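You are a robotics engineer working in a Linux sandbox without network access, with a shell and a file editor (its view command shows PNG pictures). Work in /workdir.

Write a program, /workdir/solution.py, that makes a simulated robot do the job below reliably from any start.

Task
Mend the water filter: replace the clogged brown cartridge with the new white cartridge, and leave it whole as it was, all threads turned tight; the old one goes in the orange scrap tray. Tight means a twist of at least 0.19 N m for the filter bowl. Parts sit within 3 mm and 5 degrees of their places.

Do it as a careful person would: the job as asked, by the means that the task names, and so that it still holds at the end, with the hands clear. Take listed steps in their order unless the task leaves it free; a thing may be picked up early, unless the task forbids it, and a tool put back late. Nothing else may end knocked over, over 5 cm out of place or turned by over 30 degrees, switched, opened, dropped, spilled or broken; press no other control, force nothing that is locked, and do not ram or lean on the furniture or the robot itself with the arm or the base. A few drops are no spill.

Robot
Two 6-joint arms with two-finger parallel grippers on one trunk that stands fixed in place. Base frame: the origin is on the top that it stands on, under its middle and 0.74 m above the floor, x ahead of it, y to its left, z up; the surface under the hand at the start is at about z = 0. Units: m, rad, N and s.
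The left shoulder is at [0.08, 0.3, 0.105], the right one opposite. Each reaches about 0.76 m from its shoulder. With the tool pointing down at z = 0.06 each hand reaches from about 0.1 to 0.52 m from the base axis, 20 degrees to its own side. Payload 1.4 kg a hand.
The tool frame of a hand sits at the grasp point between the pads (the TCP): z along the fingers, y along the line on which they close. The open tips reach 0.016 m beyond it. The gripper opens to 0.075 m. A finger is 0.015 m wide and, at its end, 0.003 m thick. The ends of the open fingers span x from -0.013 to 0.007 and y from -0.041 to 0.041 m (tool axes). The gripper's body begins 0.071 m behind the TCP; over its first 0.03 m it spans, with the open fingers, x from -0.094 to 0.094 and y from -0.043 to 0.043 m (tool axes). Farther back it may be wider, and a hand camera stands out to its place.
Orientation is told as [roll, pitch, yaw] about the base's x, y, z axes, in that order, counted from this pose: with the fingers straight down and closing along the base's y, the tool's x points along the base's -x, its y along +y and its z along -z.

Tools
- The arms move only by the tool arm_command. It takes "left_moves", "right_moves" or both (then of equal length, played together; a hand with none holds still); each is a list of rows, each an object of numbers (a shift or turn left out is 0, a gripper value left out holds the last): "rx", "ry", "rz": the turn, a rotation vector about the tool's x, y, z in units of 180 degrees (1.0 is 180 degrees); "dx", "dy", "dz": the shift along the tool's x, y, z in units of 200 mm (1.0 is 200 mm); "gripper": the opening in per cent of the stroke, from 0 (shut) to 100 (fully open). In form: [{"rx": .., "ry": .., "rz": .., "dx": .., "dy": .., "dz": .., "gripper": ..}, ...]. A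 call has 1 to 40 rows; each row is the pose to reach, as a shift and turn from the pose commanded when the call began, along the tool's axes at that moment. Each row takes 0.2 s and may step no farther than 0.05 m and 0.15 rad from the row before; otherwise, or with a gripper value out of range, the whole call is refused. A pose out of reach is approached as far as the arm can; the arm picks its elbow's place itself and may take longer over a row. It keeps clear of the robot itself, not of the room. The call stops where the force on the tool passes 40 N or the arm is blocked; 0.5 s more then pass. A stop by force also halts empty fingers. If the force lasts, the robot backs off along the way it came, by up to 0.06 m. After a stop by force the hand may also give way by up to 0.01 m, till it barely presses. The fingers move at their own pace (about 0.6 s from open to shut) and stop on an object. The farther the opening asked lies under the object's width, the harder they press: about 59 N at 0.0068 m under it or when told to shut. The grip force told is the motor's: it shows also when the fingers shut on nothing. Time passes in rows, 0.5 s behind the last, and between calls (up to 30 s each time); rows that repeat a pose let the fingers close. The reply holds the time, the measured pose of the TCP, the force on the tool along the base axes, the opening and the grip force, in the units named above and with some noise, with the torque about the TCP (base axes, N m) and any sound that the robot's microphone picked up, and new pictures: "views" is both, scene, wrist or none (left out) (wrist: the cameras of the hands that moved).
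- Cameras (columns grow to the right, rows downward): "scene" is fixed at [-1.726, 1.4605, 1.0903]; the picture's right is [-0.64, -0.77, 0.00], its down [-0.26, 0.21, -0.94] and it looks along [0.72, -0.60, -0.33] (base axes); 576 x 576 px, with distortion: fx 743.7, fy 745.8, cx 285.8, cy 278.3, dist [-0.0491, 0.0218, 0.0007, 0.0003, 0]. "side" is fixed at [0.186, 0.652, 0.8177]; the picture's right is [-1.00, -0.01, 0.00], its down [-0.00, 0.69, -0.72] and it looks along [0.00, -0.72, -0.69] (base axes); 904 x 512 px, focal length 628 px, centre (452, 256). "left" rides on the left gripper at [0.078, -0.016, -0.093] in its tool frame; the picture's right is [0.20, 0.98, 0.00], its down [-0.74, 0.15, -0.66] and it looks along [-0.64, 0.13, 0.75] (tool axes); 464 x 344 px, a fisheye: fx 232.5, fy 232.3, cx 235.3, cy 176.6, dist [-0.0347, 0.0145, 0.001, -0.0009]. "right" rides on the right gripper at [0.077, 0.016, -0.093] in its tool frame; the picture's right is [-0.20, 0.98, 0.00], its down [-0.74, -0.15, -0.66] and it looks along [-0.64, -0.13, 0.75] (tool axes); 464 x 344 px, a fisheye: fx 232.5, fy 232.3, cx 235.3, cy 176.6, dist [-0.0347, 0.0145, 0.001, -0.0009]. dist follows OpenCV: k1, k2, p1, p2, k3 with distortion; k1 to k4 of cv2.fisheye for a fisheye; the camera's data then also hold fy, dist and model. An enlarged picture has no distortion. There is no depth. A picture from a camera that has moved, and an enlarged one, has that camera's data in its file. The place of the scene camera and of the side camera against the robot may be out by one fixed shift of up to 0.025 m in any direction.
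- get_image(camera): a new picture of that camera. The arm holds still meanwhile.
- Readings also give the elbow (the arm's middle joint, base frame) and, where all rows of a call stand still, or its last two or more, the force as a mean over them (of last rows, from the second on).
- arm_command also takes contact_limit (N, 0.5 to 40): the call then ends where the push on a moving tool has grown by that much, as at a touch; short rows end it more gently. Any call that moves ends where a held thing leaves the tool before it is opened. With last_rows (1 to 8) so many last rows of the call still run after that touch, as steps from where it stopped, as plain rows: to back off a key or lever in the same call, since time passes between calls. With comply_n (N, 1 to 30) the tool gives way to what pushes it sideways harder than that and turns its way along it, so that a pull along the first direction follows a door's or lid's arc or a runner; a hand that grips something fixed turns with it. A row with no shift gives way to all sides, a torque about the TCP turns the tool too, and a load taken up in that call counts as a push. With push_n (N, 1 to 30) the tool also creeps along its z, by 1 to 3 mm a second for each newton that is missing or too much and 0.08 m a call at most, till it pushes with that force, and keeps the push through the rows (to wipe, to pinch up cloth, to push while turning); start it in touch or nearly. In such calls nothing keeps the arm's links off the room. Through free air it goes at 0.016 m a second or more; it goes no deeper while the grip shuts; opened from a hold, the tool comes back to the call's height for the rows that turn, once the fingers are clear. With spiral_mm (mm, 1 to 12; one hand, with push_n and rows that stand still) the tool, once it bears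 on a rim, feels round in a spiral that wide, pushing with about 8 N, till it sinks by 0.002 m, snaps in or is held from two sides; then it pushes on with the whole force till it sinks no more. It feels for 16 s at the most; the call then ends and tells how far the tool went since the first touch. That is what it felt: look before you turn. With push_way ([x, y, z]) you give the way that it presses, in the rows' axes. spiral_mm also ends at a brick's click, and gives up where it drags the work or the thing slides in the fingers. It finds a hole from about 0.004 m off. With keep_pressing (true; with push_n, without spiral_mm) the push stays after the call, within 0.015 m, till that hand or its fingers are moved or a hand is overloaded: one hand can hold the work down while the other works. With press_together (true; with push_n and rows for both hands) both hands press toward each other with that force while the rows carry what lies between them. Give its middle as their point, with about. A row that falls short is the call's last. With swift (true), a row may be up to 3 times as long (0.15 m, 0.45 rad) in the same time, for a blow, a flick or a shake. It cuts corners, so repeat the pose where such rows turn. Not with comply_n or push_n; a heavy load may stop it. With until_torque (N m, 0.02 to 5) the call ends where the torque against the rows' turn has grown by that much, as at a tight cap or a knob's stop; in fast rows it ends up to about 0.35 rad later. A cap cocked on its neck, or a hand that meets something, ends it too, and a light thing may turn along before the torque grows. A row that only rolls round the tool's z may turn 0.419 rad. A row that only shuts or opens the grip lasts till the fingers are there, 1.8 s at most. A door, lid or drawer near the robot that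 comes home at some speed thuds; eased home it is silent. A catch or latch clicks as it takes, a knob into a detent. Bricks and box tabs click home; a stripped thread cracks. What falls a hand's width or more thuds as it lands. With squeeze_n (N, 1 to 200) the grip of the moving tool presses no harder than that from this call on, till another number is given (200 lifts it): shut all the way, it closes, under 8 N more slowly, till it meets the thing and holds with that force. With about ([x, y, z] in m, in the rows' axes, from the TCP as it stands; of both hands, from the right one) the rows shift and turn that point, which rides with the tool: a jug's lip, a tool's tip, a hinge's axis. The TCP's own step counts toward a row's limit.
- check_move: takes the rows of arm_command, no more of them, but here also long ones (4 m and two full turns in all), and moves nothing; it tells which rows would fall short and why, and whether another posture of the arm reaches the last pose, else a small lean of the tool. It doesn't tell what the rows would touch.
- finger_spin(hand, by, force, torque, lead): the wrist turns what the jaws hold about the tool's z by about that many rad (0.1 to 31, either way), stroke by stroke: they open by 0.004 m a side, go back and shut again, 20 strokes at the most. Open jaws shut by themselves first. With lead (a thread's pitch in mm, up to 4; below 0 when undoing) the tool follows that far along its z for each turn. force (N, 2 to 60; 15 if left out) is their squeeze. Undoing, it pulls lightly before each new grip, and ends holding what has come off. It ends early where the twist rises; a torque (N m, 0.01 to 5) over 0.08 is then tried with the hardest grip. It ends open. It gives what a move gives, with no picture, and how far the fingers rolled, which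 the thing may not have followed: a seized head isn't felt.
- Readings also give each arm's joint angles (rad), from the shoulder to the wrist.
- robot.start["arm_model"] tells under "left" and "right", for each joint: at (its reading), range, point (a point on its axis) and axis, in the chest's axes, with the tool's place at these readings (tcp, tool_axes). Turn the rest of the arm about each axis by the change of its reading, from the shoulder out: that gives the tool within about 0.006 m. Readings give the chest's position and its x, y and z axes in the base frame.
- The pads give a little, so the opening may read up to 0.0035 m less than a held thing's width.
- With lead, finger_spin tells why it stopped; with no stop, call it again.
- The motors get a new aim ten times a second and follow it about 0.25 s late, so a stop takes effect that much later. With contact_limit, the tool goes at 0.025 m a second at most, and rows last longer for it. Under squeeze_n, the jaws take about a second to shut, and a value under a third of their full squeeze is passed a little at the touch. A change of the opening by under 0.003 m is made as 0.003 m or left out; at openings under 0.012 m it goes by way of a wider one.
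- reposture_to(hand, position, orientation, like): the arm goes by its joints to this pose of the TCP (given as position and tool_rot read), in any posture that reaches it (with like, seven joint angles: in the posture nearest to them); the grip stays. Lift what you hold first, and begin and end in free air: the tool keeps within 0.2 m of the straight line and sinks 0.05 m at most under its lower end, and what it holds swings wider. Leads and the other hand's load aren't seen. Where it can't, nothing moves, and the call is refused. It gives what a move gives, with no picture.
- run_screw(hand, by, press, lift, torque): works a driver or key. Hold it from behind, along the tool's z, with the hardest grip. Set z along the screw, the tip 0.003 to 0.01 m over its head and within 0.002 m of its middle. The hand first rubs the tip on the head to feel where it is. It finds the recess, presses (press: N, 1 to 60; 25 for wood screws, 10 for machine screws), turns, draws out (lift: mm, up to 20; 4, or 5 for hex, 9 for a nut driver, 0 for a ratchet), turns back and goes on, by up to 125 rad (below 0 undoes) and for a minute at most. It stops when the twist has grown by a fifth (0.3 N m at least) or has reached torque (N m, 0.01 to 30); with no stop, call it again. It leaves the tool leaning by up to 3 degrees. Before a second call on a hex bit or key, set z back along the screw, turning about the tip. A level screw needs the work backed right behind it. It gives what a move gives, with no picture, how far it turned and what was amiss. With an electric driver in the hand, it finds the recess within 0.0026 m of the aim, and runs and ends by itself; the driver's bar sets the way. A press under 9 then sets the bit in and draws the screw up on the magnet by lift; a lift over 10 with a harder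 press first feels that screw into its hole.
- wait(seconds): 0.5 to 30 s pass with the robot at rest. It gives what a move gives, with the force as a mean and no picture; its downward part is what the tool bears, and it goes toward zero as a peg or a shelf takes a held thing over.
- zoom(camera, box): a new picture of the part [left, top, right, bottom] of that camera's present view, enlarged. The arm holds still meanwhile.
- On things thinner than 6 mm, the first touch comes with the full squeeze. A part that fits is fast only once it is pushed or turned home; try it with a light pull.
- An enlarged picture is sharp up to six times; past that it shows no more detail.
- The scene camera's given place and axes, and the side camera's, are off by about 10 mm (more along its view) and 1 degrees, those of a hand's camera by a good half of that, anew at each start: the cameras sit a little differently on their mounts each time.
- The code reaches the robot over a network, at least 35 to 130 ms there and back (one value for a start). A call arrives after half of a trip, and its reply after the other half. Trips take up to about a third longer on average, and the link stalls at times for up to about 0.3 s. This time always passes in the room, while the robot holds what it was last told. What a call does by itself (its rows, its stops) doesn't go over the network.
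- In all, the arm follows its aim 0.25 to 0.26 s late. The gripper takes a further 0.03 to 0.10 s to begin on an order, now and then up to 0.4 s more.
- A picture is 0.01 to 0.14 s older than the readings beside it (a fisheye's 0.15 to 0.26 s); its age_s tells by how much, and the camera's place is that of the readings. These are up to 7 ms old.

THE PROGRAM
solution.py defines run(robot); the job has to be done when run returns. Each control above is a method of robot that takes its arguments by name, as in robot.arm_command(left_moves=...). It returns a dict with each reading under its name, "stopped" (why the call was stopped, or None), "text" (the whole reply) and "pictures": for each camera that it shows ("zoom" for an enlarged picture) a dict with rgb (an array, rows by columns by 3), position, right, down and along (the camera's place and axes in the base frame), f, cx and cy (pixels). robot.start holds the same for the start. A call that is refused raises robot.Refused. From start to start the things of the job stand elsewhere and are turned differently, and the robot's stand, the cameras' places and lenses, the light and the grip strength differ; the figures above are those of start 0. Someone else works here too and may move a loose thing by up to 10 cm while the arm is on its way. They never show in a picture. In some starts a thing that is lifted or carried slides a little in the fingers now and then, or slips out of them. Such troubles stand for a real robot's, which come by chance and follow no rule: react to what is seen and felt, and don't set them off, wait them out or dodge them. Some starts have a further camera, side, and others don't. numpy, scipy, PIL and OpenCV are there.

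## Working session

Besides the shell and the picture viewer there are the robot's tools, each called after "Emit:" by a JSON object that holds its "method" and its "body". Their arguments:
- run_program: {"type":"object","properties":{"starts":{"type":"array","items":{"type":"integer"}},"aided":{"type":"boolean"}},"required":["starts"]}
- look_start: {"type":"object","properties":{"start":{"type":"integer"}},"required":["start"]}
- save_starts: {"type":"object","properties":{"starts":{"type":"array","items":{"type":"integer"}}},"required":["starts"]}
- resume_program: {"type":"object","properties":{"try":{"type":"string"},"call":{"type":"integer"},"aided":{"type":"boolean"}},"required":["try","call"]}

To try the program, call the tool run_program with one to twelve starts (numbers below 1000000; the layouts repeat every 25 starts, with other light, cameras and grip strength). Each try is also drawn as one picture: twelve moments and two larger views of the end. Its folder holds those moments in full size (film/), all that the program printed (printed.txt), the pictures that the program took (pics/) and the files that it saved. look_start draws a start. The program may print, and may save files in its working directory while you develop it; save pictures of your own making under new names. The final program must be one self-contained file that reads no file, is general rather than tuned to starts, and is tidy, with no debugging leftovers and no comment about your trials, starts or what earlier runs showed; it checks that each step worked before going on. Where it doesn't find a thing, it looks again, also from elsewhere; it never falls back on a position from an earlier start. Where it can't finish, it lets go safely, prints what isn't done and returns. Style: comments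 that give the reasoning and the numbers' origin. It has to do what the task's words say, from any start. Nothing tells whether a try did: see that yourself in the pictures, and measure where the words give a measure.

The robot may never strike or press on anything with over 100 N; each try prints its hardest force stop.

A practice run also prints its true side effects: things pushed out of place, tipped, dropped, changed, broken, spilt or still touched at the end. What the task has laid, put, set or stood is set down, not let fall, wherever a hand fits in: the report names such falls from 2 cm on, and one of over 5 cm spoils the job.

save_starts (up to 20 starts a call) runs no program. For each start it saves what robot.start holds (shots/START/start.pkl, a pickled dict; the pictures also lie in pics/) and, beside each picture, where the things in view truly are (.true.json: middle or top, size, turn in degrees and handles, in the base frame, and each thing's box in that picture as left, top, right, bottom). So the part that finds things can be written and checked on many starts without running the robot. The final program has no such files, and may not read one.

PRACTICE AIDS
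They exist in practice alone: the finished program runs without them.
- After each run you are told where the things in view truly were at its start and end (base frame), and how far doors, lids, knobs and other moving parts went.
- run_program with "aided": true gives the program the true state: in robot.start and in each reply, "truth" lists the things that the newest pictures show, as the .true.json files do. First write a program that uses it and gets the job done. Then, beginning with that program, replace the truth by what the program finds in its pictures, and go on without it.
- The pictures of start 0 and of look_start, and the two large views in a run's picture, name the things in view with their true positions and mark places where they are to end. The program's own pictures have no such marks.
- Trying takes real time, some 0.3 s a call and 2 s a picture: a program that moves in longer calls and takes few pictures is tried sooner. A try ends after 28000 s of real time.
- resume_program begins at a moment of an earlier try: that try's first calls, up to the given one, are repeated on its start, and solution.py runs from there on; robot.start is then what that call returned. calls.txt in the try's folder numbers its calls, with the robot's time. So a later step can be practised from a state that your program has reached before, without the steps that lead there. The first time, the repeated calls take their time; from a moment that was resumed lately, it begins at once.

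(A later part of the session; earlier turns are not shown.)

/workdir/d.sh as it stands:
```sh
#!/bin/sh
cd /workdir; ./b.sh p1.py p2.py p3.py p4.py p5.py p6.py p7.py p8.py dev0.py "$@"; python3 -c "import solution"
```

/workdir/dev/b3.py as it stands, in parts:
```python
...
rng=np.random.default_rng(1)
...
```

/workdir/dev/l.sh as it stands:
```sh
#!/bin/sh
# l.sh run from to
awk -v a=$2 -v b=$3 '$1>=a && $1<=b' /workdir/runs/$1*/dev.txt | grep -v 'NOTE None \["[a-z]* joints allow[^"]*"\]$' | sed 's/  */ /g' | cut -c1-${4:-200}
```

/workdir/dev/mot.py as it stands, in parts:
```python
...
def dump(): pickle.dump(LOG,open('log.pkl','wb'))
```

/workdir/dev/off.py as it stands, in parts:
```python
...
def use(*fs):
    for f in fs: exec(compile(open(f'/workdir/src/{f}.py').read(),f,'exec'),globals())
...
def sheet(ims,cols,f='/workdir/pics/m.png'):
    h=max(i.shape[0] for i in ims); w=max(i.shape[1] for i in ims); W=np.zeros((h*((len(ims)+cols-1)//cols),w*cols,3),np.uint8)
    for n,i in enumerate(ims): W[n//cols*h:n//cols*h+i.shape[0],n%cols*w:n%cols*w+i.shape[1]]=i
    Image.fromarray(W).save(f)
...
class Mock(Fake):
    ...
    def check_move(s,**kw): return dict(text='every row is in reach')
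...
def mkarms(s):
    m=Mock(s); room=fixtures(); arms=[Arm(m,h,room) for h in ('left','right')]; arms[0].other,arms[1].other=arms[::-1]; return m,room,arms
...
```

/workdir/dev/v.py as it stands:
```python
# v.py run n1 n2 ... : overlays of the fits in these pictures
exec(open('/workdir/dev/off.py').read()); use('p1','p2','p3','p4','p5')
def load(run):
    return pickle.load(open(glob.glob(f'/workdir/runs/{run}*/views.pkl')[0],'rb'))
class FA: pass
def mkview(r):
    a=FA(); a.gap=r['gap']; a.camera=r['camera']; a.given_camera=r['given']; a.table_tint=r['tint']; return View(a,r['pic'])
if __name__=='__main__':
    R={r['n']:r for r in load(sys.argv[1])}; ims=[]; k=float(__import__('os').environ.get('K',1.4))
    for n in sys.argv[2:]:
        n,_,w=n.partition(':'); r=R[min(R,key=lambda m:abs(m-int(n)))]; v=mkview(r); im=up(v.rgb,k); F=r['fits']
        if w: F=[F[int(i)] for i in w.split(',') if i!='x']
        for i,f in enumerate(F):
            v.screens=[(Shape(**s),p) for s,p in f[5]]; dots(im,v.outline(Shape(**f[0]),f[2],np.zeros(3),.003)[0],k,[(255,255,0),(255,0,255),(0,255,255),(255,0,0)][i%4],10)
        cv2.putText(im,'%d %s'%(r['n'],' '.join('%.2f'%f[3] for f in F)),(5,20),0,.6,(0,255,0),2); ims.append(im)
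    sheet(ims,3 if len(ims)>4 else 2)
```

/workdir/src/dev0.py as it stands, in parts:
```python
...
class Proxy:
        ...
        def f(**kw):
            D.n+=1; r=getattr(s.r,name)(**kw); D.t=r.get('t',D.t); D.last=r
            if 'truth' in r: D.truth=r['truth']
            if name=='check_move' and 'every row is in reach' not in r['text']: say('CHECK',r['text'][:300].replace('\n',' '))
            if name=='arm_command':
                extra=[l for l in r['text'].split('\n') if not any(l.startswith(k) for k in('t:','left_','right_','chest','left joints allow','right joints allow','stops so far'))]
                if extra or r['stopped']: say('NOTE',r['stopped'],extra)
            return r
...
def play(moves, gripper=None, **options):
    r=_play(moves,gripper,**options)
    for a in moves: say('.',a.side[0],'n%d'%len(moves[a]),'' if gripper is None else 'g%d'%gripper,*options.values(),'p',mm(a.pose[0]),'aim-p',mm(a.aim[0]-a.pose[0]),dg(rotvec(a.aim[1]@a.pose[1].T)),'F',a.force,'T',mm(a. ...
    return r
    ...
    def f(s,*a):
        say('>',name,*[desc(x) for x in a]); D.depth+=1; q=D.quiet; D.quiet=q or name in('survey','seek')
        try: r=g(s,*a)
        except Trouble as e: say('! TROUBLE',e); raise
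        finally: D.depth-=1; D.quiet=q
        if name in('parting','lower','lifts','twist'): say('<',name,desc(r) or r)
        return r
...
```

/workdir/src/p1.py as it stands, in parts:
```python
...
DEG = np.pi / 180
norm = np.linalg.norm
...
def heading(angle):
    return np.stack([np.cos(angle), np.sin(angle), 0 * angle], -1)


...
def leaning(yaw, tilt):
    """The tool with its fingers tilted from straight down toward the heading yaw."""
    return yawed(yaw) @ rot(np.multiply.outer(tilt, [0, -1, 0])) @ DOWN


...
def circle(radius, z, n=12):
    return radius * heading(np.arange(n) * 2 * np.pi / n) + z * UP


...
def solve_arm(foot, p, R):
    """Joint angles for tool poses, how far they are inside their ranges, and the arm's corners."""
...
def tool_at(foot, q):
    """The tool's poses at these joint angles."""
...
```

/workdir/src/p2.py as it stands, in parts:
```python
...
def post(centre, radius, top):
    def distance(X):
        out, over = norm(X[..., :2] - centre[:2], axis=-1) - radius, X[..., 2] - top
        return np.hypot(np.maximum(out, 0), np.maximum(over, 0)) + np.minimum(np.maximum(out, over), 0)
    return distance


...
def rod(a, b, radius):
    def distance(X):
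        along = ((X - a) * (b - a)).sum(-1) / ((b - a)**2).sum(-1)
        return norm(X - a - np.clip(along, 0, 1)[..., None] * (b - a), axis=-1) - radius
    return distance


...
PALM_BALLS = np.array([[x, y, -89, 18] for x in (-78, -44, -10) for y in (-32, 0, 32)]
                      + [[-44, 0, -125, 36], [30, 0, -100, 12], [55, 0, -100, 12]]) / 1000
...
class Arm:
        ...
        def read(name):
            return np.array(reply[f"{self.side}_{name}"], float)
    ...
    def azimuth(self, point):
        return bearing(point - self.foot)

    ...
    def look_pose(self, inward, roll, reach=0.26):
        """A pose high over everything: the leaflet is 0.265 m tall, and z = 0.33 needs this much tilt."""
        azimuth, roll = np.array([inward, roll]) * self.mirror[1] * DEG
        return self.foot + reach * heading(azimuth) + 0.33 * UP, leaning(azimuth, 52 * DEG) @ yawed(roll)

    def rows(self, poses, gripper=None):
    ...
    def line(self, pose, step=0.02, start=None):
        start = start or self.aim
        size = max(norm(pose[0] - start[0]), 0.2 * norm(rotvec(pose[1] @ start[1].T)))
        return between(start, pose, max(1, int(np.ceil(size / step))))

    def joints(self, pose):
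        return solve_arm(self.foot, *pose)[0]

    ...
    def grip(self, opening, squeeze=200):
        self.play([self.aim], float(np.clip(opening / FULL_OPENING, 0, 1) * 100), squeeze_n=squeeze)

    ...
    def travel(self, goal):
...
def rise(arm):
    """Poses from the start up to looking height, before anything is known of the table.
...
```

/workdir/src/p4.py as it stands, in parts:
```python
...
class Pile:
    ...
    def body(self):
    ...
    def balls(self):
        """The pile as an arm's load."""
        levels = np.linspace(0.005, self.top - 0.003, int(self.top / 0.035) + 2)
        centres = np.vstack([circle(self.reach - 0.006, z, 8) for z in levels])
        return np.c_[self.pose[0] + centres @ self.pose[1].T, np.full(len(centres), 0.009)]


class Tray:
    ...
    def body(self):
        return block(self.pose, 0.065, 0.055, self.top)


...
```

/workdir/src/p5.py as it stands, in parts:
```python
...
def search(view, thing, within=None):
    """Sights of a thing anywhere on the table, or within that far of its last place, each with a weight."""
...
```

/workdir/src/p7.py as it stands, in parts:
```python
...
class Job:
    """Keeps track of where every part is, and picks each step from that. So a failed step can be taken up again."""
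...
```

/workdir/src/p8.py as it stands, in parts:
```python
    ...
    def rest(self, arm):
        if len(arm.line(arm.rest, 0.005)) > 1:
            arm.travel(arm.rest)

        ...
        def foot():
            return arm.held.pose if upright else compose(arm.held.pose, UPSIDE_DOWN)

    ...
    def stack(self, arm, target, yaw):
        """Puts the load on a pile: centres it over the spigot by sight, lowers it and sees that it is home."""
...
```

View /workdir/runs/026_start0/film.png

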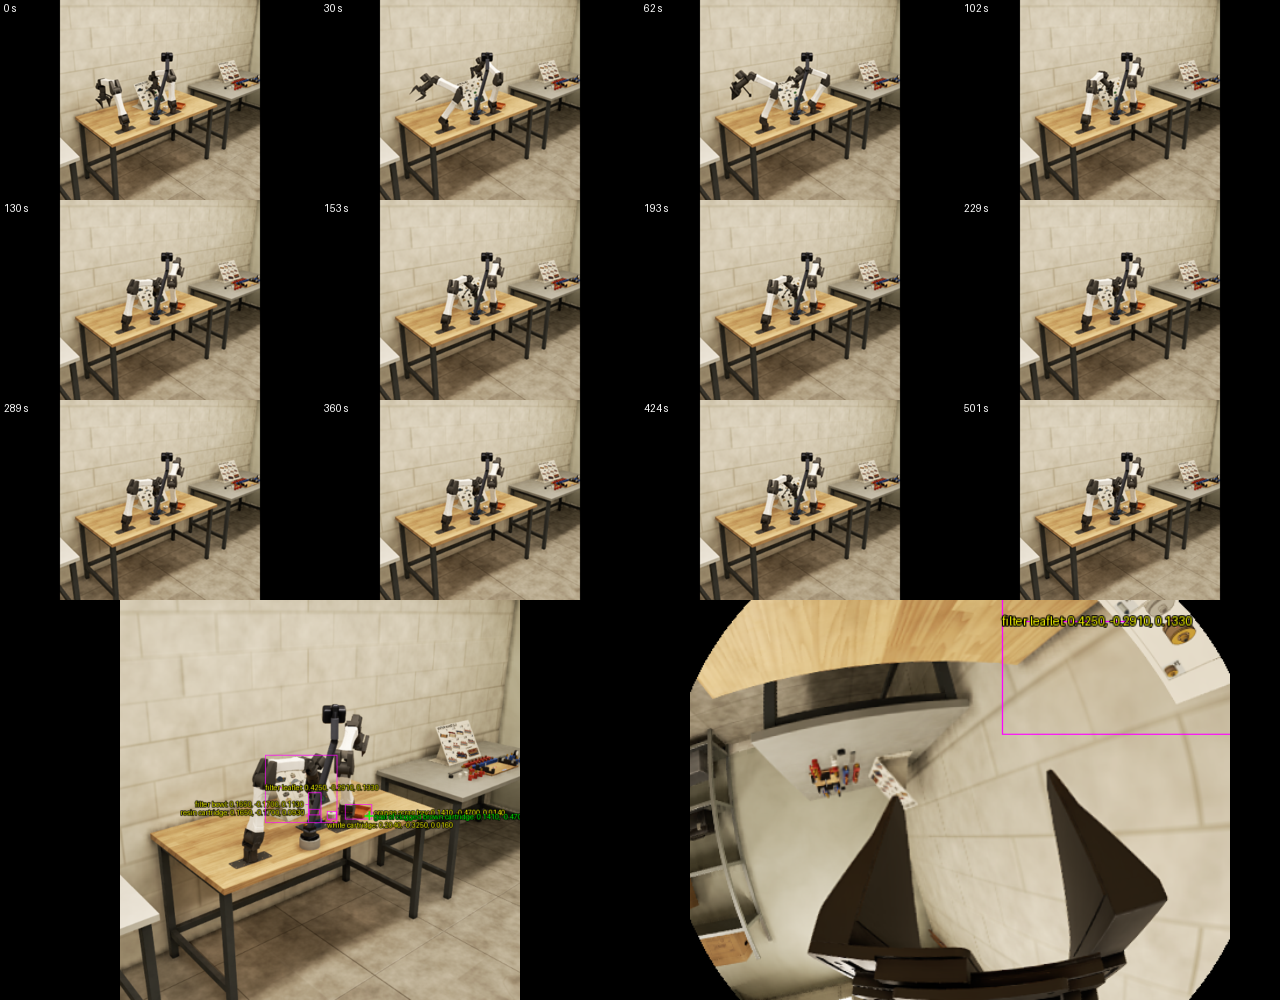

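```bash
cd /workdir && cat > src/e5.py <<'E'
MAX_FAILURES=0
import re
def _run(r):
    job=Job(r); L,R_=job.arms; play({a:rise(a) for a in job.arms}); rng=np.random.default_rng(0); out=[]
    job.room['unseen']=lambda X: np.maximum(X[...,2]-0.27, 0.2-norm(X[...,None,:2]-np.array([L.foot[:2],R_.foot[:2]]),axis=-1).min(-1))
    def probe(arm,n,lo,hi):
        k=0
        while k<n:
            p=rng.uniform(lo,hi)*[1,-arm.mirror[1],1]; az=arm.azimuth(p); goal=(p,leaning(az+rng.uniform(-1.6,1.6),rng.uniform(0,65)*DEG))
            q=np.linspace(arm.joints(arm.aim),arm.joints(goal),120); P,Rm=tool_at(arm.foot,q)
            if solve_arm(arm.foot,*goal)[1]<0.03 or solve_arm(arm.foot,P,Rm)[1].min()<0.03: continue
            c,rad,room=arm.body(P,Rm); o=arm.other.body(*arm.other.pose)
            obs=[balls(*o[:2]),post(arm.other.foot,0.05,0.1),job.room['mast'],job.room['mast foot']]
            d=np.min([(f(c[:,1:])-rad[1:]).min(-1) for f in obs]+[(f(c[:,13:])-rad[13:]).min(-1) for f in (post(arm.foot,0.05,0.14),rod(c[:,:1],c[:,5:6],0.036))],0)
            if d.min()>0.0 or d[0]<0.05: continue
            a=np.argmax(d<0.07); b=np.argmax(d<-0.03) if d.min()<-0.03 else 119
            t=np.r_[np.linspace(0,a,7)[1:-1],np.linspace(a,b,35)]/119; qq=q[0]+t[:,None]*(q[-1]-q[0]); poses=list(zip(*tool_at(arm.foot,qq)))
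            try: txt=r.r.check_move(**{arm.side+'_moves':arm.rows(poses)})['text']
            except r.Refused as e: continue
            k+=1; out.append(dict(side=arm.side,foot=arm.foot,ofoot=arm.other.foot,poses=poses,other=arm.other.pose,gap=arm.gap,text=txt))
    for a in job.arms: job.rest(a)
    L.travel(L.look_pose(55,0)); probe(L,260,[-0.05,-0.35,0.03],[0.3,0.1,0.3]); probe(L,120,[-0.05,0.1,0.02],[0.3,0.45,0.2])
    L.grip(0.04); probe(L,60,[-0.05,-0.35,0.03],[0.3,0.1,0.3]); L.grip(0.075)
    job.rest(L); L.travel(L.look_pose(-70,0,0.33)); R_.travel(R_.look_pose(55,0)); probe(R_,200,[-0.05,-0.35,0.03],[0.3,0.1,0.3])
    pickle.dump(out,open('probes.pkl','wb'))
E
./d.sh e5.py
```

```text
(no output)
```

Emit:
{"method": "run_program", "body": {"starts": [8], "aided": true}}

```text
start 8: the program ran to its end; ended at 107 s after 655 calls; force stops 0; side effects: none; picture: runs/027_start8/film.png
truly, at the start (base frame, m): white cartridge middle [0.151, -0.113, 0.016], turned -131.0 degrees; mesh screen middle [0.165, 0.13, 0.076], turned -90.0 degrees; resin cartridge middle [0.165, 0.13, 0.093], turned -90.0 degrees; mesh screen middle [0.165, 0.13, 0.111], turned -90.0 degrees; carbon cartridge middle [0.165, 0.13, 0.128], turned -90.0 degrees; top strainer middle [0.165, 0.13, 0.146], turned -90.0 degrees; filter bowl middle [0.165, 0.13, 0.107], turned -90.0 degrees; clogged brown cartridge middle [0.165, 0.13, 0.058], turned -90.0 degrees; orange scrap tray top [0.282, -0.196, 0.004], turned -75.0 degrees; filter leaflet middle [0.463, 0.232, 0.133], turned -85.0 degrees; orange scrap tray middle [0.282, -0.196, 0.014], turned -75.0 degrees
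truly, at the end (base frame, m): white cartridge middle [0.151, -0.113, 0.016], turned -131.0 degrees; mesh screen middle [0.165, 0.13, 0.076], turned -90.0 degrees; resin cartridge middle [0.165, 0.13, 0.093], turned -90.0 degrees; mesh screen middle [0.165, 0.13, 0.111], turned -90.0 degrees; carbon cartridge middle [0.165, 0.13, 0.128], turned -90.0 degrees; top strainer middle [0.165, 0.13, 0.146], turned -90.0 degrees; filter bowl middle [0.165, 0.13, 0.107], turned -90.0 degrees; clogged brown cartridge middle [0.165, 0.13, 0.058], turned -90.0 degrees; orange scrap tray top [0.282, -0.196, 0.004], turned -75.0 degrees; orange scrap tray middle [0.282, -0.196, 0.014], turned -75.0 degrees
```

```bash
cd /workdir && cat > dev/g1.py <<'E'
exec(open('/workdir/dev/off.py').read()); use('p1','p2'); import re,collections
D=pickle.load(open('/workdir/runs/027_start8/probes.pkl','rb')); m,room,arms=mkarms(8); A={a.side:a for a in arms}
S=[]
for d in D:
    g=re.search(r'\(row (\d+): ([^;]*);',d['text']); d['k'],d['why']=(int(g[1])-1,g[2]) if g else (None,'ok')
print(collections.Counter(d['why'] for d in D))
for why in ("the arm would meet the other arm","the arm would meet the robot's body","the arm would meet itself"):
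  rows=collections.defaultdict(list)
  for d in D:
    if d['why']!=why or d['k']<6: continue
    a=A[d['side']]; a.gap=d['gap']; p=d['poses'][d['k']]; c,rad,_=a.body(*p); oc,orad,_=a.other.body(*d['other'],0.075)
    if 'other' in why:
        M=cdist(c,oc)-rad[:,None]-orad; M=np.c_[M,post(a.other.foot,.05,.1)(c)-rad]; i,j=np.unravel_index(M.argmin(),M.shape); key=('foot' if j==len(oc) else 'o%d'%j if j<13 else 'ohand')
    else:
        M=np.c_[room['mast'](c)-rad,room['mast foot'](c)-rad,post(a.foot,.05,.14)(c)-rad,rod(c[:1],c[5:6],.036)(c)-rad,post(a.other.foot,.05,.1)(c)-rad]; M[:13,2:4]=1; i,j=np.unravel_index(M.argmin(),M.shape); key=['mast','mastfoot','ownfoot','ownupper','ofoot'][j]
    part='link' if i<13 else 'palm' if i<13+len(PALM_BALLS) else 'cam' if i==13+len(PALM_BALLS) else 'finger%d'%((i-14-len(PALM_BALLS))%7)
    rows[key,part].append(M.min()*1000)
  print(why)
  for k in sorted(rows): print('  ',k,len(rows[k]),np.percentile(rows[k],[0,50,100]).round())
print(collections.Counter(d['why'] for d in D if d['k'] is not None and d['k']<6))
E
python3 dev/g1.py
```

```text
Counter({"the arm would meet the robot's body": 370, 'ok': 141, 'the arm would meet the other arm': 129})
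the arm would meet the other arm
   ('foot', 'finger0') 1 [3. 3. 3.]
   ('foot', 'finger1') 1 [5. 5. 5.]
   ('o0', 'finger0') 5 [-2.  1.  5.]
   ('o0', 'finger1') 1 [-2. -2. -2.]
   ('o0', 'finger3') 1 [-4. -4. -4.]
   ('o0', 'finger5') 3 [-6.  1.  2.]
   ('o1', 'finger0') 3 [-1.  4. 10.]
   ('o1', 'finger5') 1 [-3. -3. -3.]
   ('o2', 'finger1') 1 [0. 0. 0.]
   ('o2', 'finger4') 3 [-7. -5.  4.]
   ('o2', 'finger5') 1 [-3. -3. -3.]
   ('o2', 'finger6') 2 [-0.  9. 18.]
   ('o2', 'palm') 1 [6. 6. 6.]
   ('o3', 'finger4') 4 [18. 21. 25.]
   ('o3', 'finger5') 2 [-8. 13. 35.]
   ('o3', 'finger6') 7 [10. 13. 17.]
   ('o3', 'link') 1 [1. 1. 1.]
   ('o3', 'palm') 1 [13. 13. 13.]
   ('o4', 'finger4') 2 [ 7. 26. 45.]
   ('o4', 'finger5') 1 [41. 41. 41.]
   ('o4', 'finger6') 11 [20. 25. 36.]
   ('o4', 'link') 5 [11. 13. 14.]
   ('o4', 'palm') 1 [26. 26. 26.]
   ('o5', 'finger1') 1 [30. 30. 30.]
   ('o5', 'finger4') 11 [31. 42. 51.]
   ('o5', 'finger5') 1 [36. 36. 36.]
   ('o5', 'finger6') 16 [13. 22. 41.]
   ('o5', 'link') 32 [ 3. 18. 51.]
   ('o5', 'palm') 9 [17. 28. 42.]
the arm would meet the robot's body
   ('mast', 'cam') 75 [-32. -18.  -1.]
   ('mast', 'finger0') 13 [-26. -10.   0.]
   ('mast', 'finger1') 3 [-25. -24. -21.]
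   ('mast', 'finger3') 7 [-32. -25. -21.]
   ('mast', 'finger4') 24 [-31. -19.   3.]
   ('mast', 'finger5') 34 [-32. -19.  -2.]
   ('mast', 'finger6') 23 [-29. -19.   3.]
   ('mast', 'link') 14 [-31. -26.  -7.]
   ('mast', 'palm') 32 [-32. -17.  -4.]
   ('mastfoot', 'cam') 15 [-16. -10.   1.]
   ('mastfoot', 'finger0') 7 [-16.  -4.  10.]
   ('mastfoot', 'finger1') 8 [-23. -12.  -3.]
   ('mastfoot', 'finger3') 4 [-16. -12.  -8.]
   ('ofoot', 'finger5') 2 [ 9. 13. 17.]
   ('ownfoot', 'cam') 45 [-12.  -2.  10.]
   ('ownfoot', 'finger3') 12 [-9. -1.  8.]
   ('ownfoot', 'finger5') 13 [-16.  -3.   1.]
   ('ownfoot', 'palm') 2 [ 4.  8. 11.]
   ('ownupper', 'cam') 28 [-12.   2.  10.]
   ('ownupper', 'finger5') 9 [ 2.  4. 16.]
the arm would meet itself
Counter()
```

```bash
cd /workdir && cat > dev/g2.py <<'E'
exec(open('/workdir/dev/g1.py').read().split("print(collections")[0])
from scipy.optimize import least_squares
def frames(a,pose):
    q,_,(sh,el,kn,wr,back)=solve_arm(a.foot,*pose); u=(el-sh)/norm(el-sh); ac=heading(q[0]+np.pi/2); return sh,el,kn,np.stack([u,ac,np.cross(u,ac)],1),q
B=[];F=[]
for d in D:
    a=A[d['side']]; a.gap=d['gap']
    if d['why']=="the arm would meet the other arm" and d['k']>5:
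        B.append((d,a.body(*d['poses'][d['k']])[:2],frames(a.other,d['other'])))
print({d['side']:np.degrees(f[4]).round() for d,_,f in B})
im=np.full((900,1500,3),255,np.uint8)
for w,side in enumerate(('left','right')):
  for d,(c,rad),(sh,el,kn,Fm,q) in B:
    if d['side']!=side: continue
    dist=np.minimum(rod(sh,el,0)(c),rod(el,kn,0)(c))-rad; i=dist.argmin(); 
    # nearest surface point
    t=np.linspace(0,1,60)[:,None]; ax=np.vstack([sh+(el-sh)*t,el+(kn-el)*t]); j=norm(ax-c[i],axis=1).argmin(); s=c[i]+(ax[j]-c[i])/norm(ax[j]-c[i])*rad[i]
    l=(s-sh)@Fm*1000; col=(255,0,0) if i<13 else (0,0,255)
    for k,(u,v) in enumerate(((l[2],l[0]),(l[1],l[0]))): cv2.circle(im,(int(190+375*(2*w+k)+1.6*u),int(750-1.8*v)),3,col,-1)
    K=(kn-sh)@Fm*1000
    for k in(0,1):
        x0=190+375*(2*w+k); cv2.line(im,(x0,750),(x0,int(750-1.8*264)),(0,0,0),1); cv2.line(im,(x0,int(750-1.8*264)),(int(x0+1.6*K[2]*(k==0)),int(750-1.8*K[0])),(0,150,0),1)
        for r_ in(-100,-50,50,100): cv2.line(im,(int(x0+1.6*r_),100),(int(x0+1.6*r_),800),(210,210,210),1)
sheet([im],1)
E
python3 dev/g2.py
```

```text
{'left': array([-55., -25.,  87.,  65.,  -0.,   0.]), 'right': array([ 70., -12.,  79.,  61.,  -0.,   0.])}
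```

View /workdir/pics/m.png

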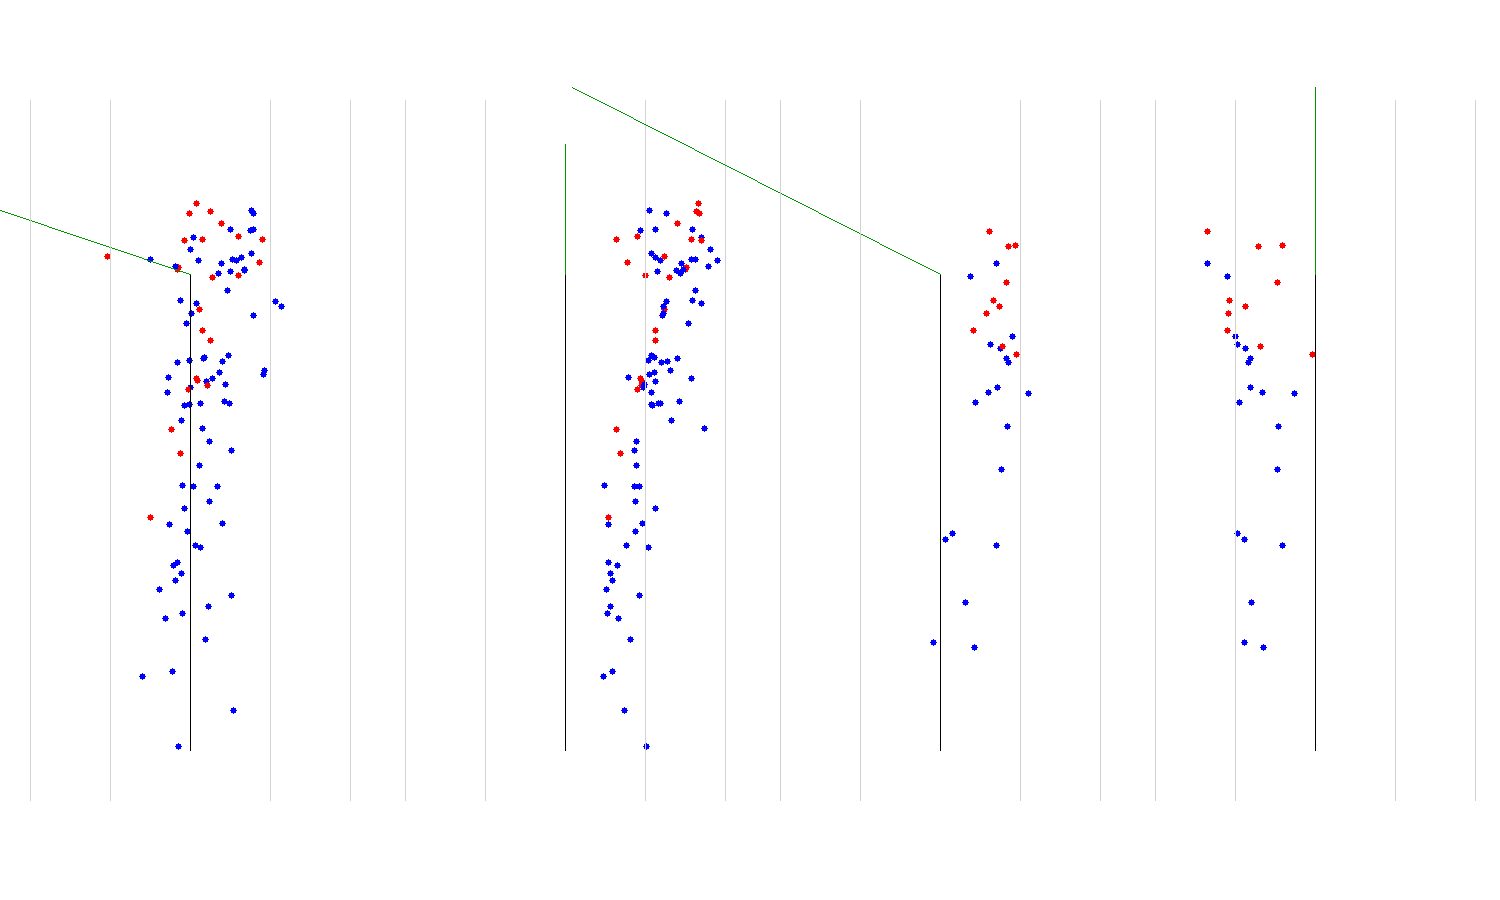

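```bash
cd /workdir && cat > dev/g3.py <<'E'
exec(open('/workdir/dev/g1.py').read().split("print(collections")[0])
from scipy.optimize import least_squares
def fr(a,pose):
    q,_,(sh,el,kn,wr,back)=solve_arm(a.foot,*pose); ac=heading(q[0]+np.pi/2); F={}
    for n,o,u in(('up',el,el-sh),('fore',el,kn-el),('link',wr,wr-kn)): u=u/norm(u); F[n]=(o,np.stack([u,ac,np.cross(u,ac)],1))
    F['tool']=pose; return F
B=[]
for d in D:
    a=A[d['side']]; a.gap=d['gap']
    if d['why']=="the arm would meet the other arm" and d['k']>5: k=d['k']; p=((d['poses'][k][0]+d['poses'][k-1][0])/2,d['poses'][k][1])
    else: continue
    B.append((a.body(*p)[:2],fr(a,p),a.other.body(*d['other'],0.075)[:2],fr(a.other,d['other']),post(a.other.foot,.05,.1),a.mirror))
C=np.array([b[0][0] for b in B]); r=B[0][0][1]; OC=np.array([b[2][0][:13] for b in B]); orr=B[0][2][1][:13]; ft=np.array([(b[4](b[0][0])-r).min() for b in B])
P={(w,n):(np.array([b[w][n][0] for b in B]),np.array([b[w][n][1] for b in B])) for w in(1,3) for n in('up','fore','link','tool')}
def res(x,names):
    x=x.reshape(-1,4); c,rr,oc,o=C,r,OC,orr
    for n,e in zip(names,x):
        c=np.concatenate([c,(P[1,n][0]+P[1,n][1]@e[:3])[:,None]],1); rr=np.r_[rr,e[3]]
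        if n in('up','fore'): oc=np.concatenate([oc,(P[3,n][0]+P[3,n][1]@e[:3])[:,None]],1); o=np.r_[o,e[3]]
    return np.minimum((norm(c[:,:,None]-oc[:,None],axis=-1)-rr[:,None]-o).min((1,2)),ft)*1000
print(np.sqrt((res(np.zeros(0),[])**2).mean())); rng=np.random.default_rng(0)
for names in(['fore'],['tool'],['link'],['fore','tool'],['fore','link'],['tool','link'],['fore','tool','link']):
    best=None
    for t in range(14):
        x0=np.concatenate([np.r_[rng.normal(size=3)*.04+([-.05,0,-.12] if n=='tool' else 0),.045] for n in names]); lo=np.tile([-.3,-.3,-.3,.01],len(names)); hi=np.tile([.3,.3,.3,.07],len(names))
        s=least_squares(res,x0,args=(names,),bounds=(lo,hi),x_scale=.01,max_nfev=40)
        if best is None or s.cost<best.cost: best=s
    print(names,(best.x*1000).round().reshape(-1,4).tolist(),'rms %.1f max %.1f'%(np.sqrt((best.fun**2).mean()),best.fun.max()))
E
time python3 dev/g3.py
```

```text
26.37964787858836
['fore'] [[12.0, 10.0, 19.0, 70.0]] rms 9.5 max 23.7
['tool'] [[-61.0, -24.0, -85.0, 70.0]] rms 17.8 max 41.5
['link'] [[68.0, -5.0, 48.0, 55.0]] rms 18.5 max 52.9
['fore', 'tool'] [[24.0, 34.0, 32.0, 54.0], [-62.0, 42.0, -88.0, 51.0]] rms 8.2 max 24.8
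['fore', 'link'] [[7.0, 5.0, 6.0, 70.0], [48.0, -26.0, 66.0, 10.0]] rms 8.2 max 22.6
['tool', 'link'] [[-54.0, -34.0, -42.0, 47.0], [50.0, -5.0, 50.0, 56.0]] rms 13.4 max 32.8
['fore', 'tool', 'link'] [[14.0, -0.0, 7.0, 70.0], [-51.0, -36.0, -35.0, 32.0], [49.0, -25.0, 72.0, 13.0]] rms 7.1 max 25.3
real	0m47.767s
user	0m46.700s
sys	0m0.068s
```

```bash
cd /workdir && sed -i 's/\[.3,.3,.3,.07\]/[.3,.3,.3,.12]/; s/for names in(.*/for names in([\x27fore\x27],[\x27up\x27],[\x27fore\x27,\x27up\x27],[\x27fore\x27,\x27tool\x27]):/' dev/g3.py && cat >> dev/g3.py <<'E'
for e in ([0,0,0,.075],[0,0,0,.08],[0,0,0,.085],[0,0,0,.09]): v=res(np.array(e),['fore']); print(e,np.percentile(v,[0,10,50,90,100]).round())
E
python3 dev/g3.py; grep -h "out of reach" runs/026_start[367]/dev.txt | sed 's/  */ /g' | cut -c1-220
```

```text
26.37964787858836
['fore'] [[31.0, 2.0, 20.0, 83.0]] rms 8.3 max 23.7
['up'] [[29.0, 1.0, -24.0, 85.0]] rms 8.1 max 23.7
['fore', 'up'] [[-15.0, -2.0, -33.0, 59.0], [47.0, 4.0, -27.0, 83.0]] rms 5.0 max 12.4
['fore', 'tool'] [[31.0, 1.0, 20.0, 83.0], [-107.0, -37.0, -116.0, 10.0]] rms 7.6 max 23.7
[0, 0, 0, 0.075] [-26. -15.  -0.  14.  23.]
[0, 0, 0, 0.08] [-31. -20.  -3.   9.  18.]
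[0, 0, 0, 0.085] [-36. -25.  -8.   6.  13.]
[0, 0, 0, 0.09] [-41. -30. -13.   3.   9.]
 384 475.5 NOTE None ["left hand out of reach, approached as far as the arm can: row 32 (row 32: the arm would meet the robot's body; short by 0.003 m and 0.017 rad)"]
 386 476.4 NOTE None ["left hand out of reach, approached as far as the arm can: row 1 (row 1: the arm would meet the robot's body; short by 0.004 m and 0.035 rad)"]
 388 477.4 NOTE None ["left hand out of reach, approached as far as the arm can: row 2 (row 2: the arm would meet the robot's body; short by 0.006 m and 0.087 rad)"]
 390 478.4 NOTE None ["left hand out of reach, approached as far as the arm can: row 2 (row 2: the arm would meet the robot's body; short by 0.006 m and 0.087 rad)"]
 392 479.3 NOTE None ["left hand out of reach, approached as far as the arm can: row 1 (row 1: the arm would meet the robot's body; short by 0.004 m and 0.035 rad)"]
 394 480.1 NOTE None ["left hand out of reach, approached as far as the arm can: row 1 (row 1: the arm would meet the robot's body; short by 0.003 m and 0.035 rad)"]
 319 432.4 NOTE None ['left hand out of reach, approached as far as the arm can: row 5 (row 5: the arm would meet the other arm; short by 0.003 m and 0.035 rad)']
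 323 435.0 NOTE None ['left hand out of reach, approached as far as the arm can: row 1 (row 1: the arm would meet the other arm; short by 0.006 m and 0.017 rad)']
 325 436.0 NOTE None ['left hand out of reach, approached as far as the arm can: row 1 (row 1: the arm would meet the other arm; short by 0.006 m and 0.017 rad)']
 565 717.0 NOTE None ['left hand out of reach, approached as far as the arm can: row 3 (row 3: joint 4 at its end (1 is at the shoulder); short by 0.009 m and 0.035 rad)']
 567 718.1 NOTE None ['left hand out of reach, approached as far as the arm can: row 1 (row 1: joint 4 at its end (1 is at the shoulder); short by 0.003 m and 0.035 rad)']
 569 719.1 NOTE None ['left hand out of reach, approached as far as the arm can: row 1 (row 1: joint 4 at its end (1 is at the shoulder); short by 0.004 m and 0.017 rad)']
 571 720.2 NOTE None ['left hand out of reach, approached as far as the arm can: row 1 (row 1: joint 4 at its end (1 is at the shoulder); short by 0.005 m and 0.017 rad)']
 573 721.2 NOTE None ['left hand out of reach, approached as far as the arm can: row 1 (row 1: joint 4 at its end (1 is at the shoulder); short by 0.006 m and 0.017 rad)']
```

```bash
cd /workdir && for s in 1 3 6 7; do echo "== $s"; awk '/> parting/{on=1} on{print} /< parting/{on=0}' runs/026_start$s/dev.txt | awk '/> parting/{printf "%s: ",$1} /fit/{printf "%s/%s ",$4,$5} /< parting/{print $5,$6}'; done; dev/l.sh 026_start6 184 205 150 | grep -v "fit\|LOOK"; dev/l.sh 026_start7 386 401 150 | grep -v "LOOK"
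```

```text
== 1
168: 0.53/L0.89 0.81/L0.38 0.72/L0.59 bowl 
226: 0.57/L1.34 0.51/L0.55 0.68/L0.66 0.57/L0.45 0.63/L0.88 0.80/L0.29 0.68/L0.97 0.80/L0.22 0.64/L1.21 0.88/L0.16 0.56/L1.24 0.90/L0.10 0.59/L1.31 upper mesh
== 3
294: 0.52/L0.68 0.85/L0.25 0.71/L0.46 bowl 
352: 0.62/L1.20 0.57/L0.55 0.71/L0.53 0.69/L0.45 0.61/L0.76 0.90/L0.31 0.73/L0.85 0.86/L0.23 0.61/L0.99 0.82/L0.16 0.60/L1.05 0.62/L0.14 0.60/L1.14 resin cartridge
415: 0.28/L0.27 0.85/L0.16 white cartridge
452: 0.47/L1.25 0.90/L0.31 0.59/L0.87 0.88/L0.23 0.57/L1.07 brown cartridge
546: 0.32/L0.37 0.85/L0.31 0.86/L0.22 0.54/L0.18 white cartridge
592: 0.39/L0.45 0.85/L0.31 0.83/L0.24 0.34/L0.25 0.83/L0.16 0.36/L0.30 0.64/L0.14 0.45/L0.38 resin cartridge
672: 0.24/L0.46 0.84/L0.26 bowl 
== 6
172: 0.54/L0.64 0.72/L0.36 0.74/L0.33 bowl 
273: 0.51/L1.20 0.54/L0.54 0.64/L0.48 0.53/L0.50 0.57/L0.70 0.74/L0.29 0.64/L0.79 0.71/L0.21 0.59/L1.02 0.84/L0.14 0.51/L1.10 0.82/L0.10 0.55/L1.16 resin cartridge
310: 0.39/L1.11 0.81/L0.31 0.52/L0.68 0.85/L0.22 0.51/L0.87 lower mesh
== 7
184: 0.41/L0.68 0.50/L0.43 0.49/L0.39 bowl 
264: 0.54/L1.23 0.53/L0.56 0.66/L0.51 0.60/L0.45 0.57/L0.73 0.88/L0.29 0.67/L0.81 0.85/L0.20 0.56/L1.05 0.85/L0.14 0.56/L1.12 0.88/L0.09 0.49/L1.19 resin cartridge
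306: 0.31/L0.26 0.69/L0.17 white cartridge
349: 0.40/L1.08 0.86/L0.30 0.53/L0.70 0.84/L0.22 0.47/L0.89 brown cartridge
468: 0.35/L0.37 0.80/L0.31 0.82/L0.22 0.52/L0.18 white cartridge
512: 0.38/L0.47 0.81/L0.31 0.82/L0.23 0.39/L0.28 0.85/L0.16 0.25/L0.35 0.85/L0.09 0.35/L0.39 resin cartridge
542: 0.41/L0.44 0.72/L0.37 bowl 
 185 300.9 . l n2 p [262.5 218.1 117.0] aim-p [0.2 -0.6 0.7] [-0.3 -0.4 -0.9] F [ 1.5 -1.7 1.3] T [50.0 70.0 60.0] gap 67.0
 185 300.9 > lower left 0.0550
 186 301.8 . l n1 p [263.2 218.9 114.8] aim-p [-0.5 -1.4 0.4] [-0.2 -0.4 -1.0] F [ 0.5 -1. 1.1] T [70.0 0.0 10.0] gap 67.0
 187 302.6 . l n1 p [262.8 218.5 112.2] aim-p [-0.1 -1.0 0.5] [-0.2 -0.4 -0.9] F [ 1.2 -1.7 0.5] T [40.0 40.0 10.0] gap 67.0
 188 303.4 . l n1 p [263.1 218.6 109.9] aim-p [-0.4 -1.1 0.3] [-0.1 -0.4 -0.9] F [ 0.8 -1.6 1.1] T [70.0 60.0 40.0] gap 67.0
 189 304.2 . l n1 p [261.9 218.6 107.2] aim-p [0.8 -1.1 0.5] [-0.2 -0.5 -0.8] F [1.2 0. 1.3] T [0.0 20.0 0.0] gap 67.0
 190 305.0 . l n1 p [262.3 218.1 104.5] aim-p [0.4 -0.6 0.7] [-0.2 -0.4 -0.7] F [0.9 0.4 0.8] T [-10.0 20.0 10.0] gap 67.0
 191 305.8 . l n1 p [262.1 218.0 101.7] aim-p [0.6 -0.5 1.0] [-0.2 -0.4 -0.7] F [1.4 0. 0.4] T [50.0 50.0 30.0] gap 67.0
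 192 306.6 . l n1 p [262.0 218.6 99.3] aim-p [0.7 -1.1 0.9] [-0.2 -0.4 -0.9] F [ 1.4 -1. 0.9] T [80.0 60.0 40.0] gap 67.0
 193 307.4 . l n1 p [261.9 218.7 96.8] aim-p [0.8 -1.2 0.9] [-0.1 -0.3 -0.9] F [ 0.5 -0.4 0.3] T [70.0 -10.0 10.0] gap 67.0
 194 308.2 . l n1 p [261.9 218.2 94.5] aim-p [0.8 -0.7 0.7] [-0.1 -0.3 -0.8] F [ 1.9 -0.5 1.3] T [40.0 50.0 0.0] gap 67.0
 195 309.1 . l n1 p [261.5 218.3 92.0] aim-p [1.2 -0.8 0.7] [-0.1 -0.4 -0.7] F [ 1.5 -0.9 0.7] T [20.0 50.0 20.0] gap 67.0
 196 309.9 . l n1 p [261.6 218.1 89.6] aim-p [1.1 -0.6 0.6] [-0.1 -0.3 -0.7] F [1.2 0.7 1.4] T [40.0 20.0 -30.0] gap 67.0
 197 310.6 . l n1 p [262.2 217.7 87.6] aim-p [0.5 -0.2 0.1] [-0.1 -0.2 -0.7] F [0.1 0. 0.1] T [70.0 10.0 10.0] gap 67.0
 198 311.5 . l n1 p [261.7 218.1 85.5] aim-p [1.0 -0.6 -0.3] [-0.1 -0.3 -0.8] F [-1. 0.1 5.9] T [230.0 50.0 50.0] gap 67.0
 199 312.3 . l n1 p [261.5 218.6 83.8] aim-p [1.2 -1.1 -1.1] [-0.2 -0.4 -0.9] F [-3.7 -1. 15.5] T [390.0 260.0 140.0] gap 67.0
 200 313.1 . l n1 p [261.5 219.0 82.7] aim-p [1.2 -1.5 -2.5] [-0.2 -0.3 -0.9] F [-5.5 0.3 17.7] T [400.0 210.0 170.0] gap 67.0
 201 313.9 . l n1 p [263.0 218.2 81.0] aim-p [-0.3 -0.7 -3.3] [0.2 0.2 -0.7] F [-7.8 -0.4 19.6] T [290.0 80.0 110.0] gap 67.2
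 202 315.2 . l n1 p [262.4 218.1 80.0] aim-p [0.3 -0.6 -4.8] [0.3 0.2 -0.6] F [-10.5 2. 27.4] T [110.0 40.0 50.0] gap 66.7
 203 316.0 . l n1 p [265.0 217.1 78.0] aim-p [-2.3 0.4 -5.3] [0.4 0.9 -0.4] F [-8.7 3.7 24.8] T [-420.0 320.0 -180.0] gap 66.7
 204 316.8 . l n1 p [263.7 217.8 75.8] aim-p [-1.0 -0.3 -5.6] [0.3 0.5 -0.5] F [-12. 0.7 28.9] T [-70.0 -10.0 -10.0] gap 66.7
 205 317.9 NOTE stopped in row 1 (left hand): the force on the tool passed its limit at 44 N (the readings are from after the stop); the commanded pos
 205 317.9 . l n1 p [265.4 217.2 79.2] aim-p [0.0 0.0 0.0] [0.0 0.0 0.0] F [-2.9 0. 13.3] T [320.0 510.0 90.0] gap 66.7
 205 317.9 ! TROUBLE the left hand was stopped on its way down: stopped in row 1 (left hand): the force on the tool passed its limit at 44 N (the read
 205 317.9 ! TROUBLE the left hand was stopped on its way down: stopped in row 1 (left hand): the force on the tool passed its limit at 44 N (the read
 205 317.9 > recover
 205 317.9 STEP ['bas+bro+low+res+upp+car+str', 'whi'] ['bow', None]
 205 317.9 > set_aside left
 387 544.5 . r n4 p [217.5 -350.1 87.3] aim-p [-0.5 -1.0 1.8] [-0.4 0.5 -0.6] F [ 1.9 -1.2 2.3] T [50.0 -10.0 50.0] gap 51.0
 388 544.5 fit 0.66 L0.17 at [218.1 -353.2 85.0] moved [0.2 0.0 -0.2] lean [0.5 0.2] <- measure_load
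 388 544.5 fit 0.67 L0.17 at [218.8 -354.5 83.6] moved [0.9 -1.3 -1.6] lean [1.0 -0.6] <- measure_load
 388 544.5 fit 0.90 L0.29 at [225.8 -363.2 -7.1] moved [7.5 -8.9 -7.1] lean [-2.6 2.5] <- find
 389 545.9 . r n3 p [221.8 -356.3 82.6] aim-p [-0.1 -1.4 -1.1] [-0.5 0.2 -0.4] F [ 1.3 -2.3 0.8] T [60.0 20.0 60.0] gap 51.0
 390 547.5 . r n5 p [223.5 -359.8 47.8] aim-p [-1.0 0.2 -3.2] [-0.3 0.4 -0.4] F [0.7 0.6 1. ] T [0.0 30.0 40.0] gap 51.0
 390 547.5 > lower right 0.0300
 391 548.3 . r n1 p [223.4 -359.1 44.6] aim-p [-0.9 -0.5 -2.5] [-0.3 0.2 -0.3] F [-0.1 -1. 0.7] T [20.0 50.0 50.0] gap 51.0
 392 549.1 . r n1 p [222.8 -358.8 41.1] aim-p [-0.3 -0.8 -1.5] [-0.4 0.2 -0.3] F [ 0.2 -0.1 0.6] T [10.0 50.0 50.0] gap 51.0
 393 550.0 . r n1 p [223.4 -359.6 40.0] aim-p [-0.9 0.0 -2.9] [-0.3 0.4 -0.2] F [-0.1 0.2 1.6] T [30.0 -10.0 50.0] gap 51.0
 394 550.8 . r n1 p [222.9 -358.7 36.2] aim-p [-0.4 -0.9 -1.6] [-0.4 0.2 -0.3] F [-0.2 0.1 1. ] T [30.0 -10.0 60.0] gap 51.0
 395 551.6 . r n1 p [223.1 -359.0 35.1] aim-p [-0.6 -0.6 -3.0] [-0.4 0.2 -0.3] F [-0.8 -0.7 12.2] T [-30.0 120.0 40.0] gap 51.0
 396 552.4 . r n1 p [222.0 -357.3 34.1] aim-p [0.5 -2.3 -4.5] [-0.8 0.1 -0.4] F [-2. 0.1 18.6] T [60.0 90.0 30.0] gap 51.2
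 397 553.2 . r n1 p [221.6 -357.4 32.0] aim-p [0.9 -2.2 -4.9] [-0.9 0.0 -0.4] F [-0.5 0.2 21. ] T [30.0 150.0 50.0] gap 51.2
 398 554.0 . r n1 p [221.3 -356.6 29.5] aim-p [1.2 -3.0 -4.9] [-0.9 -0.1 -0.6] F [-0.7 -0.8 24. ] T [150.0 130.0 40.0] gap 51.0
 399 554.9 . r n1 p [219.3 -355.9 27.9] aim-p [3.2 -3.7 -5.8] [-1.0 -0.4 -0.4] F [ 0.2 -0.8 26.2] T [110.0 320.0 90.0] gap 51.0
 400 555.6 . r n1 p [218.9 -355.6 27.1] aim-p [3.6 -4.0 -7.5] [-1.1 -0.5 -0.5] F [-2.5 -1.5 37.2] T [140.0 360.0 30.0] gap 51.0
 401 556.7 NOTE stopped in row 1 (right hand): the force on the tool passed its limit at 43 N (the readings are from after the stop); the commanded po
 401 556.7 . r n1 p [221.9 -356.6 30.8] aim-p [0.0 0.0 0.0] [0.0 0.0 0.0] F [-1.6 -0.8 19.6] T [20.0 0.0 10.0] gap 51.0
 401 556.7 ! TROUBLE the right hand was stopped on its way down: stopped in row 1 (right hand): the force on the tool passed its limit at 43 N (the re
 401 556.7 ! TROUBLE the right hand was stopped on its way down: stopped in row 1 (right hand): the force on the tool passed its limit at 43 N (the re
 401 556.7 > recover
 401 556.7 STEP ['bas', 'bow', 'res+upp+car+str', 'whi'] ['low', 'bro']
 401 556.7 > scrap right -0.9656
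```

```bash
cd /workdir && python3 dev/v.py 026_start1 226:x && cp pics/m.png /tmp/a.png && python3 dev/v.py 026_start6 310:x && python3 - <<'E'
from PIL import Image
a=Image.open('/tmp/a.png').crop((0,0,650,482)); b=Image.open('/workdir/pics/m.png').crop((0,0,650,482)); W=Image.new('RGB',(1300,482)); W.paste(a,(0,0)); W.paste(b,(650,0)); W.save('/workdir/pics/m.png')
E
```

```text
(no output)
```

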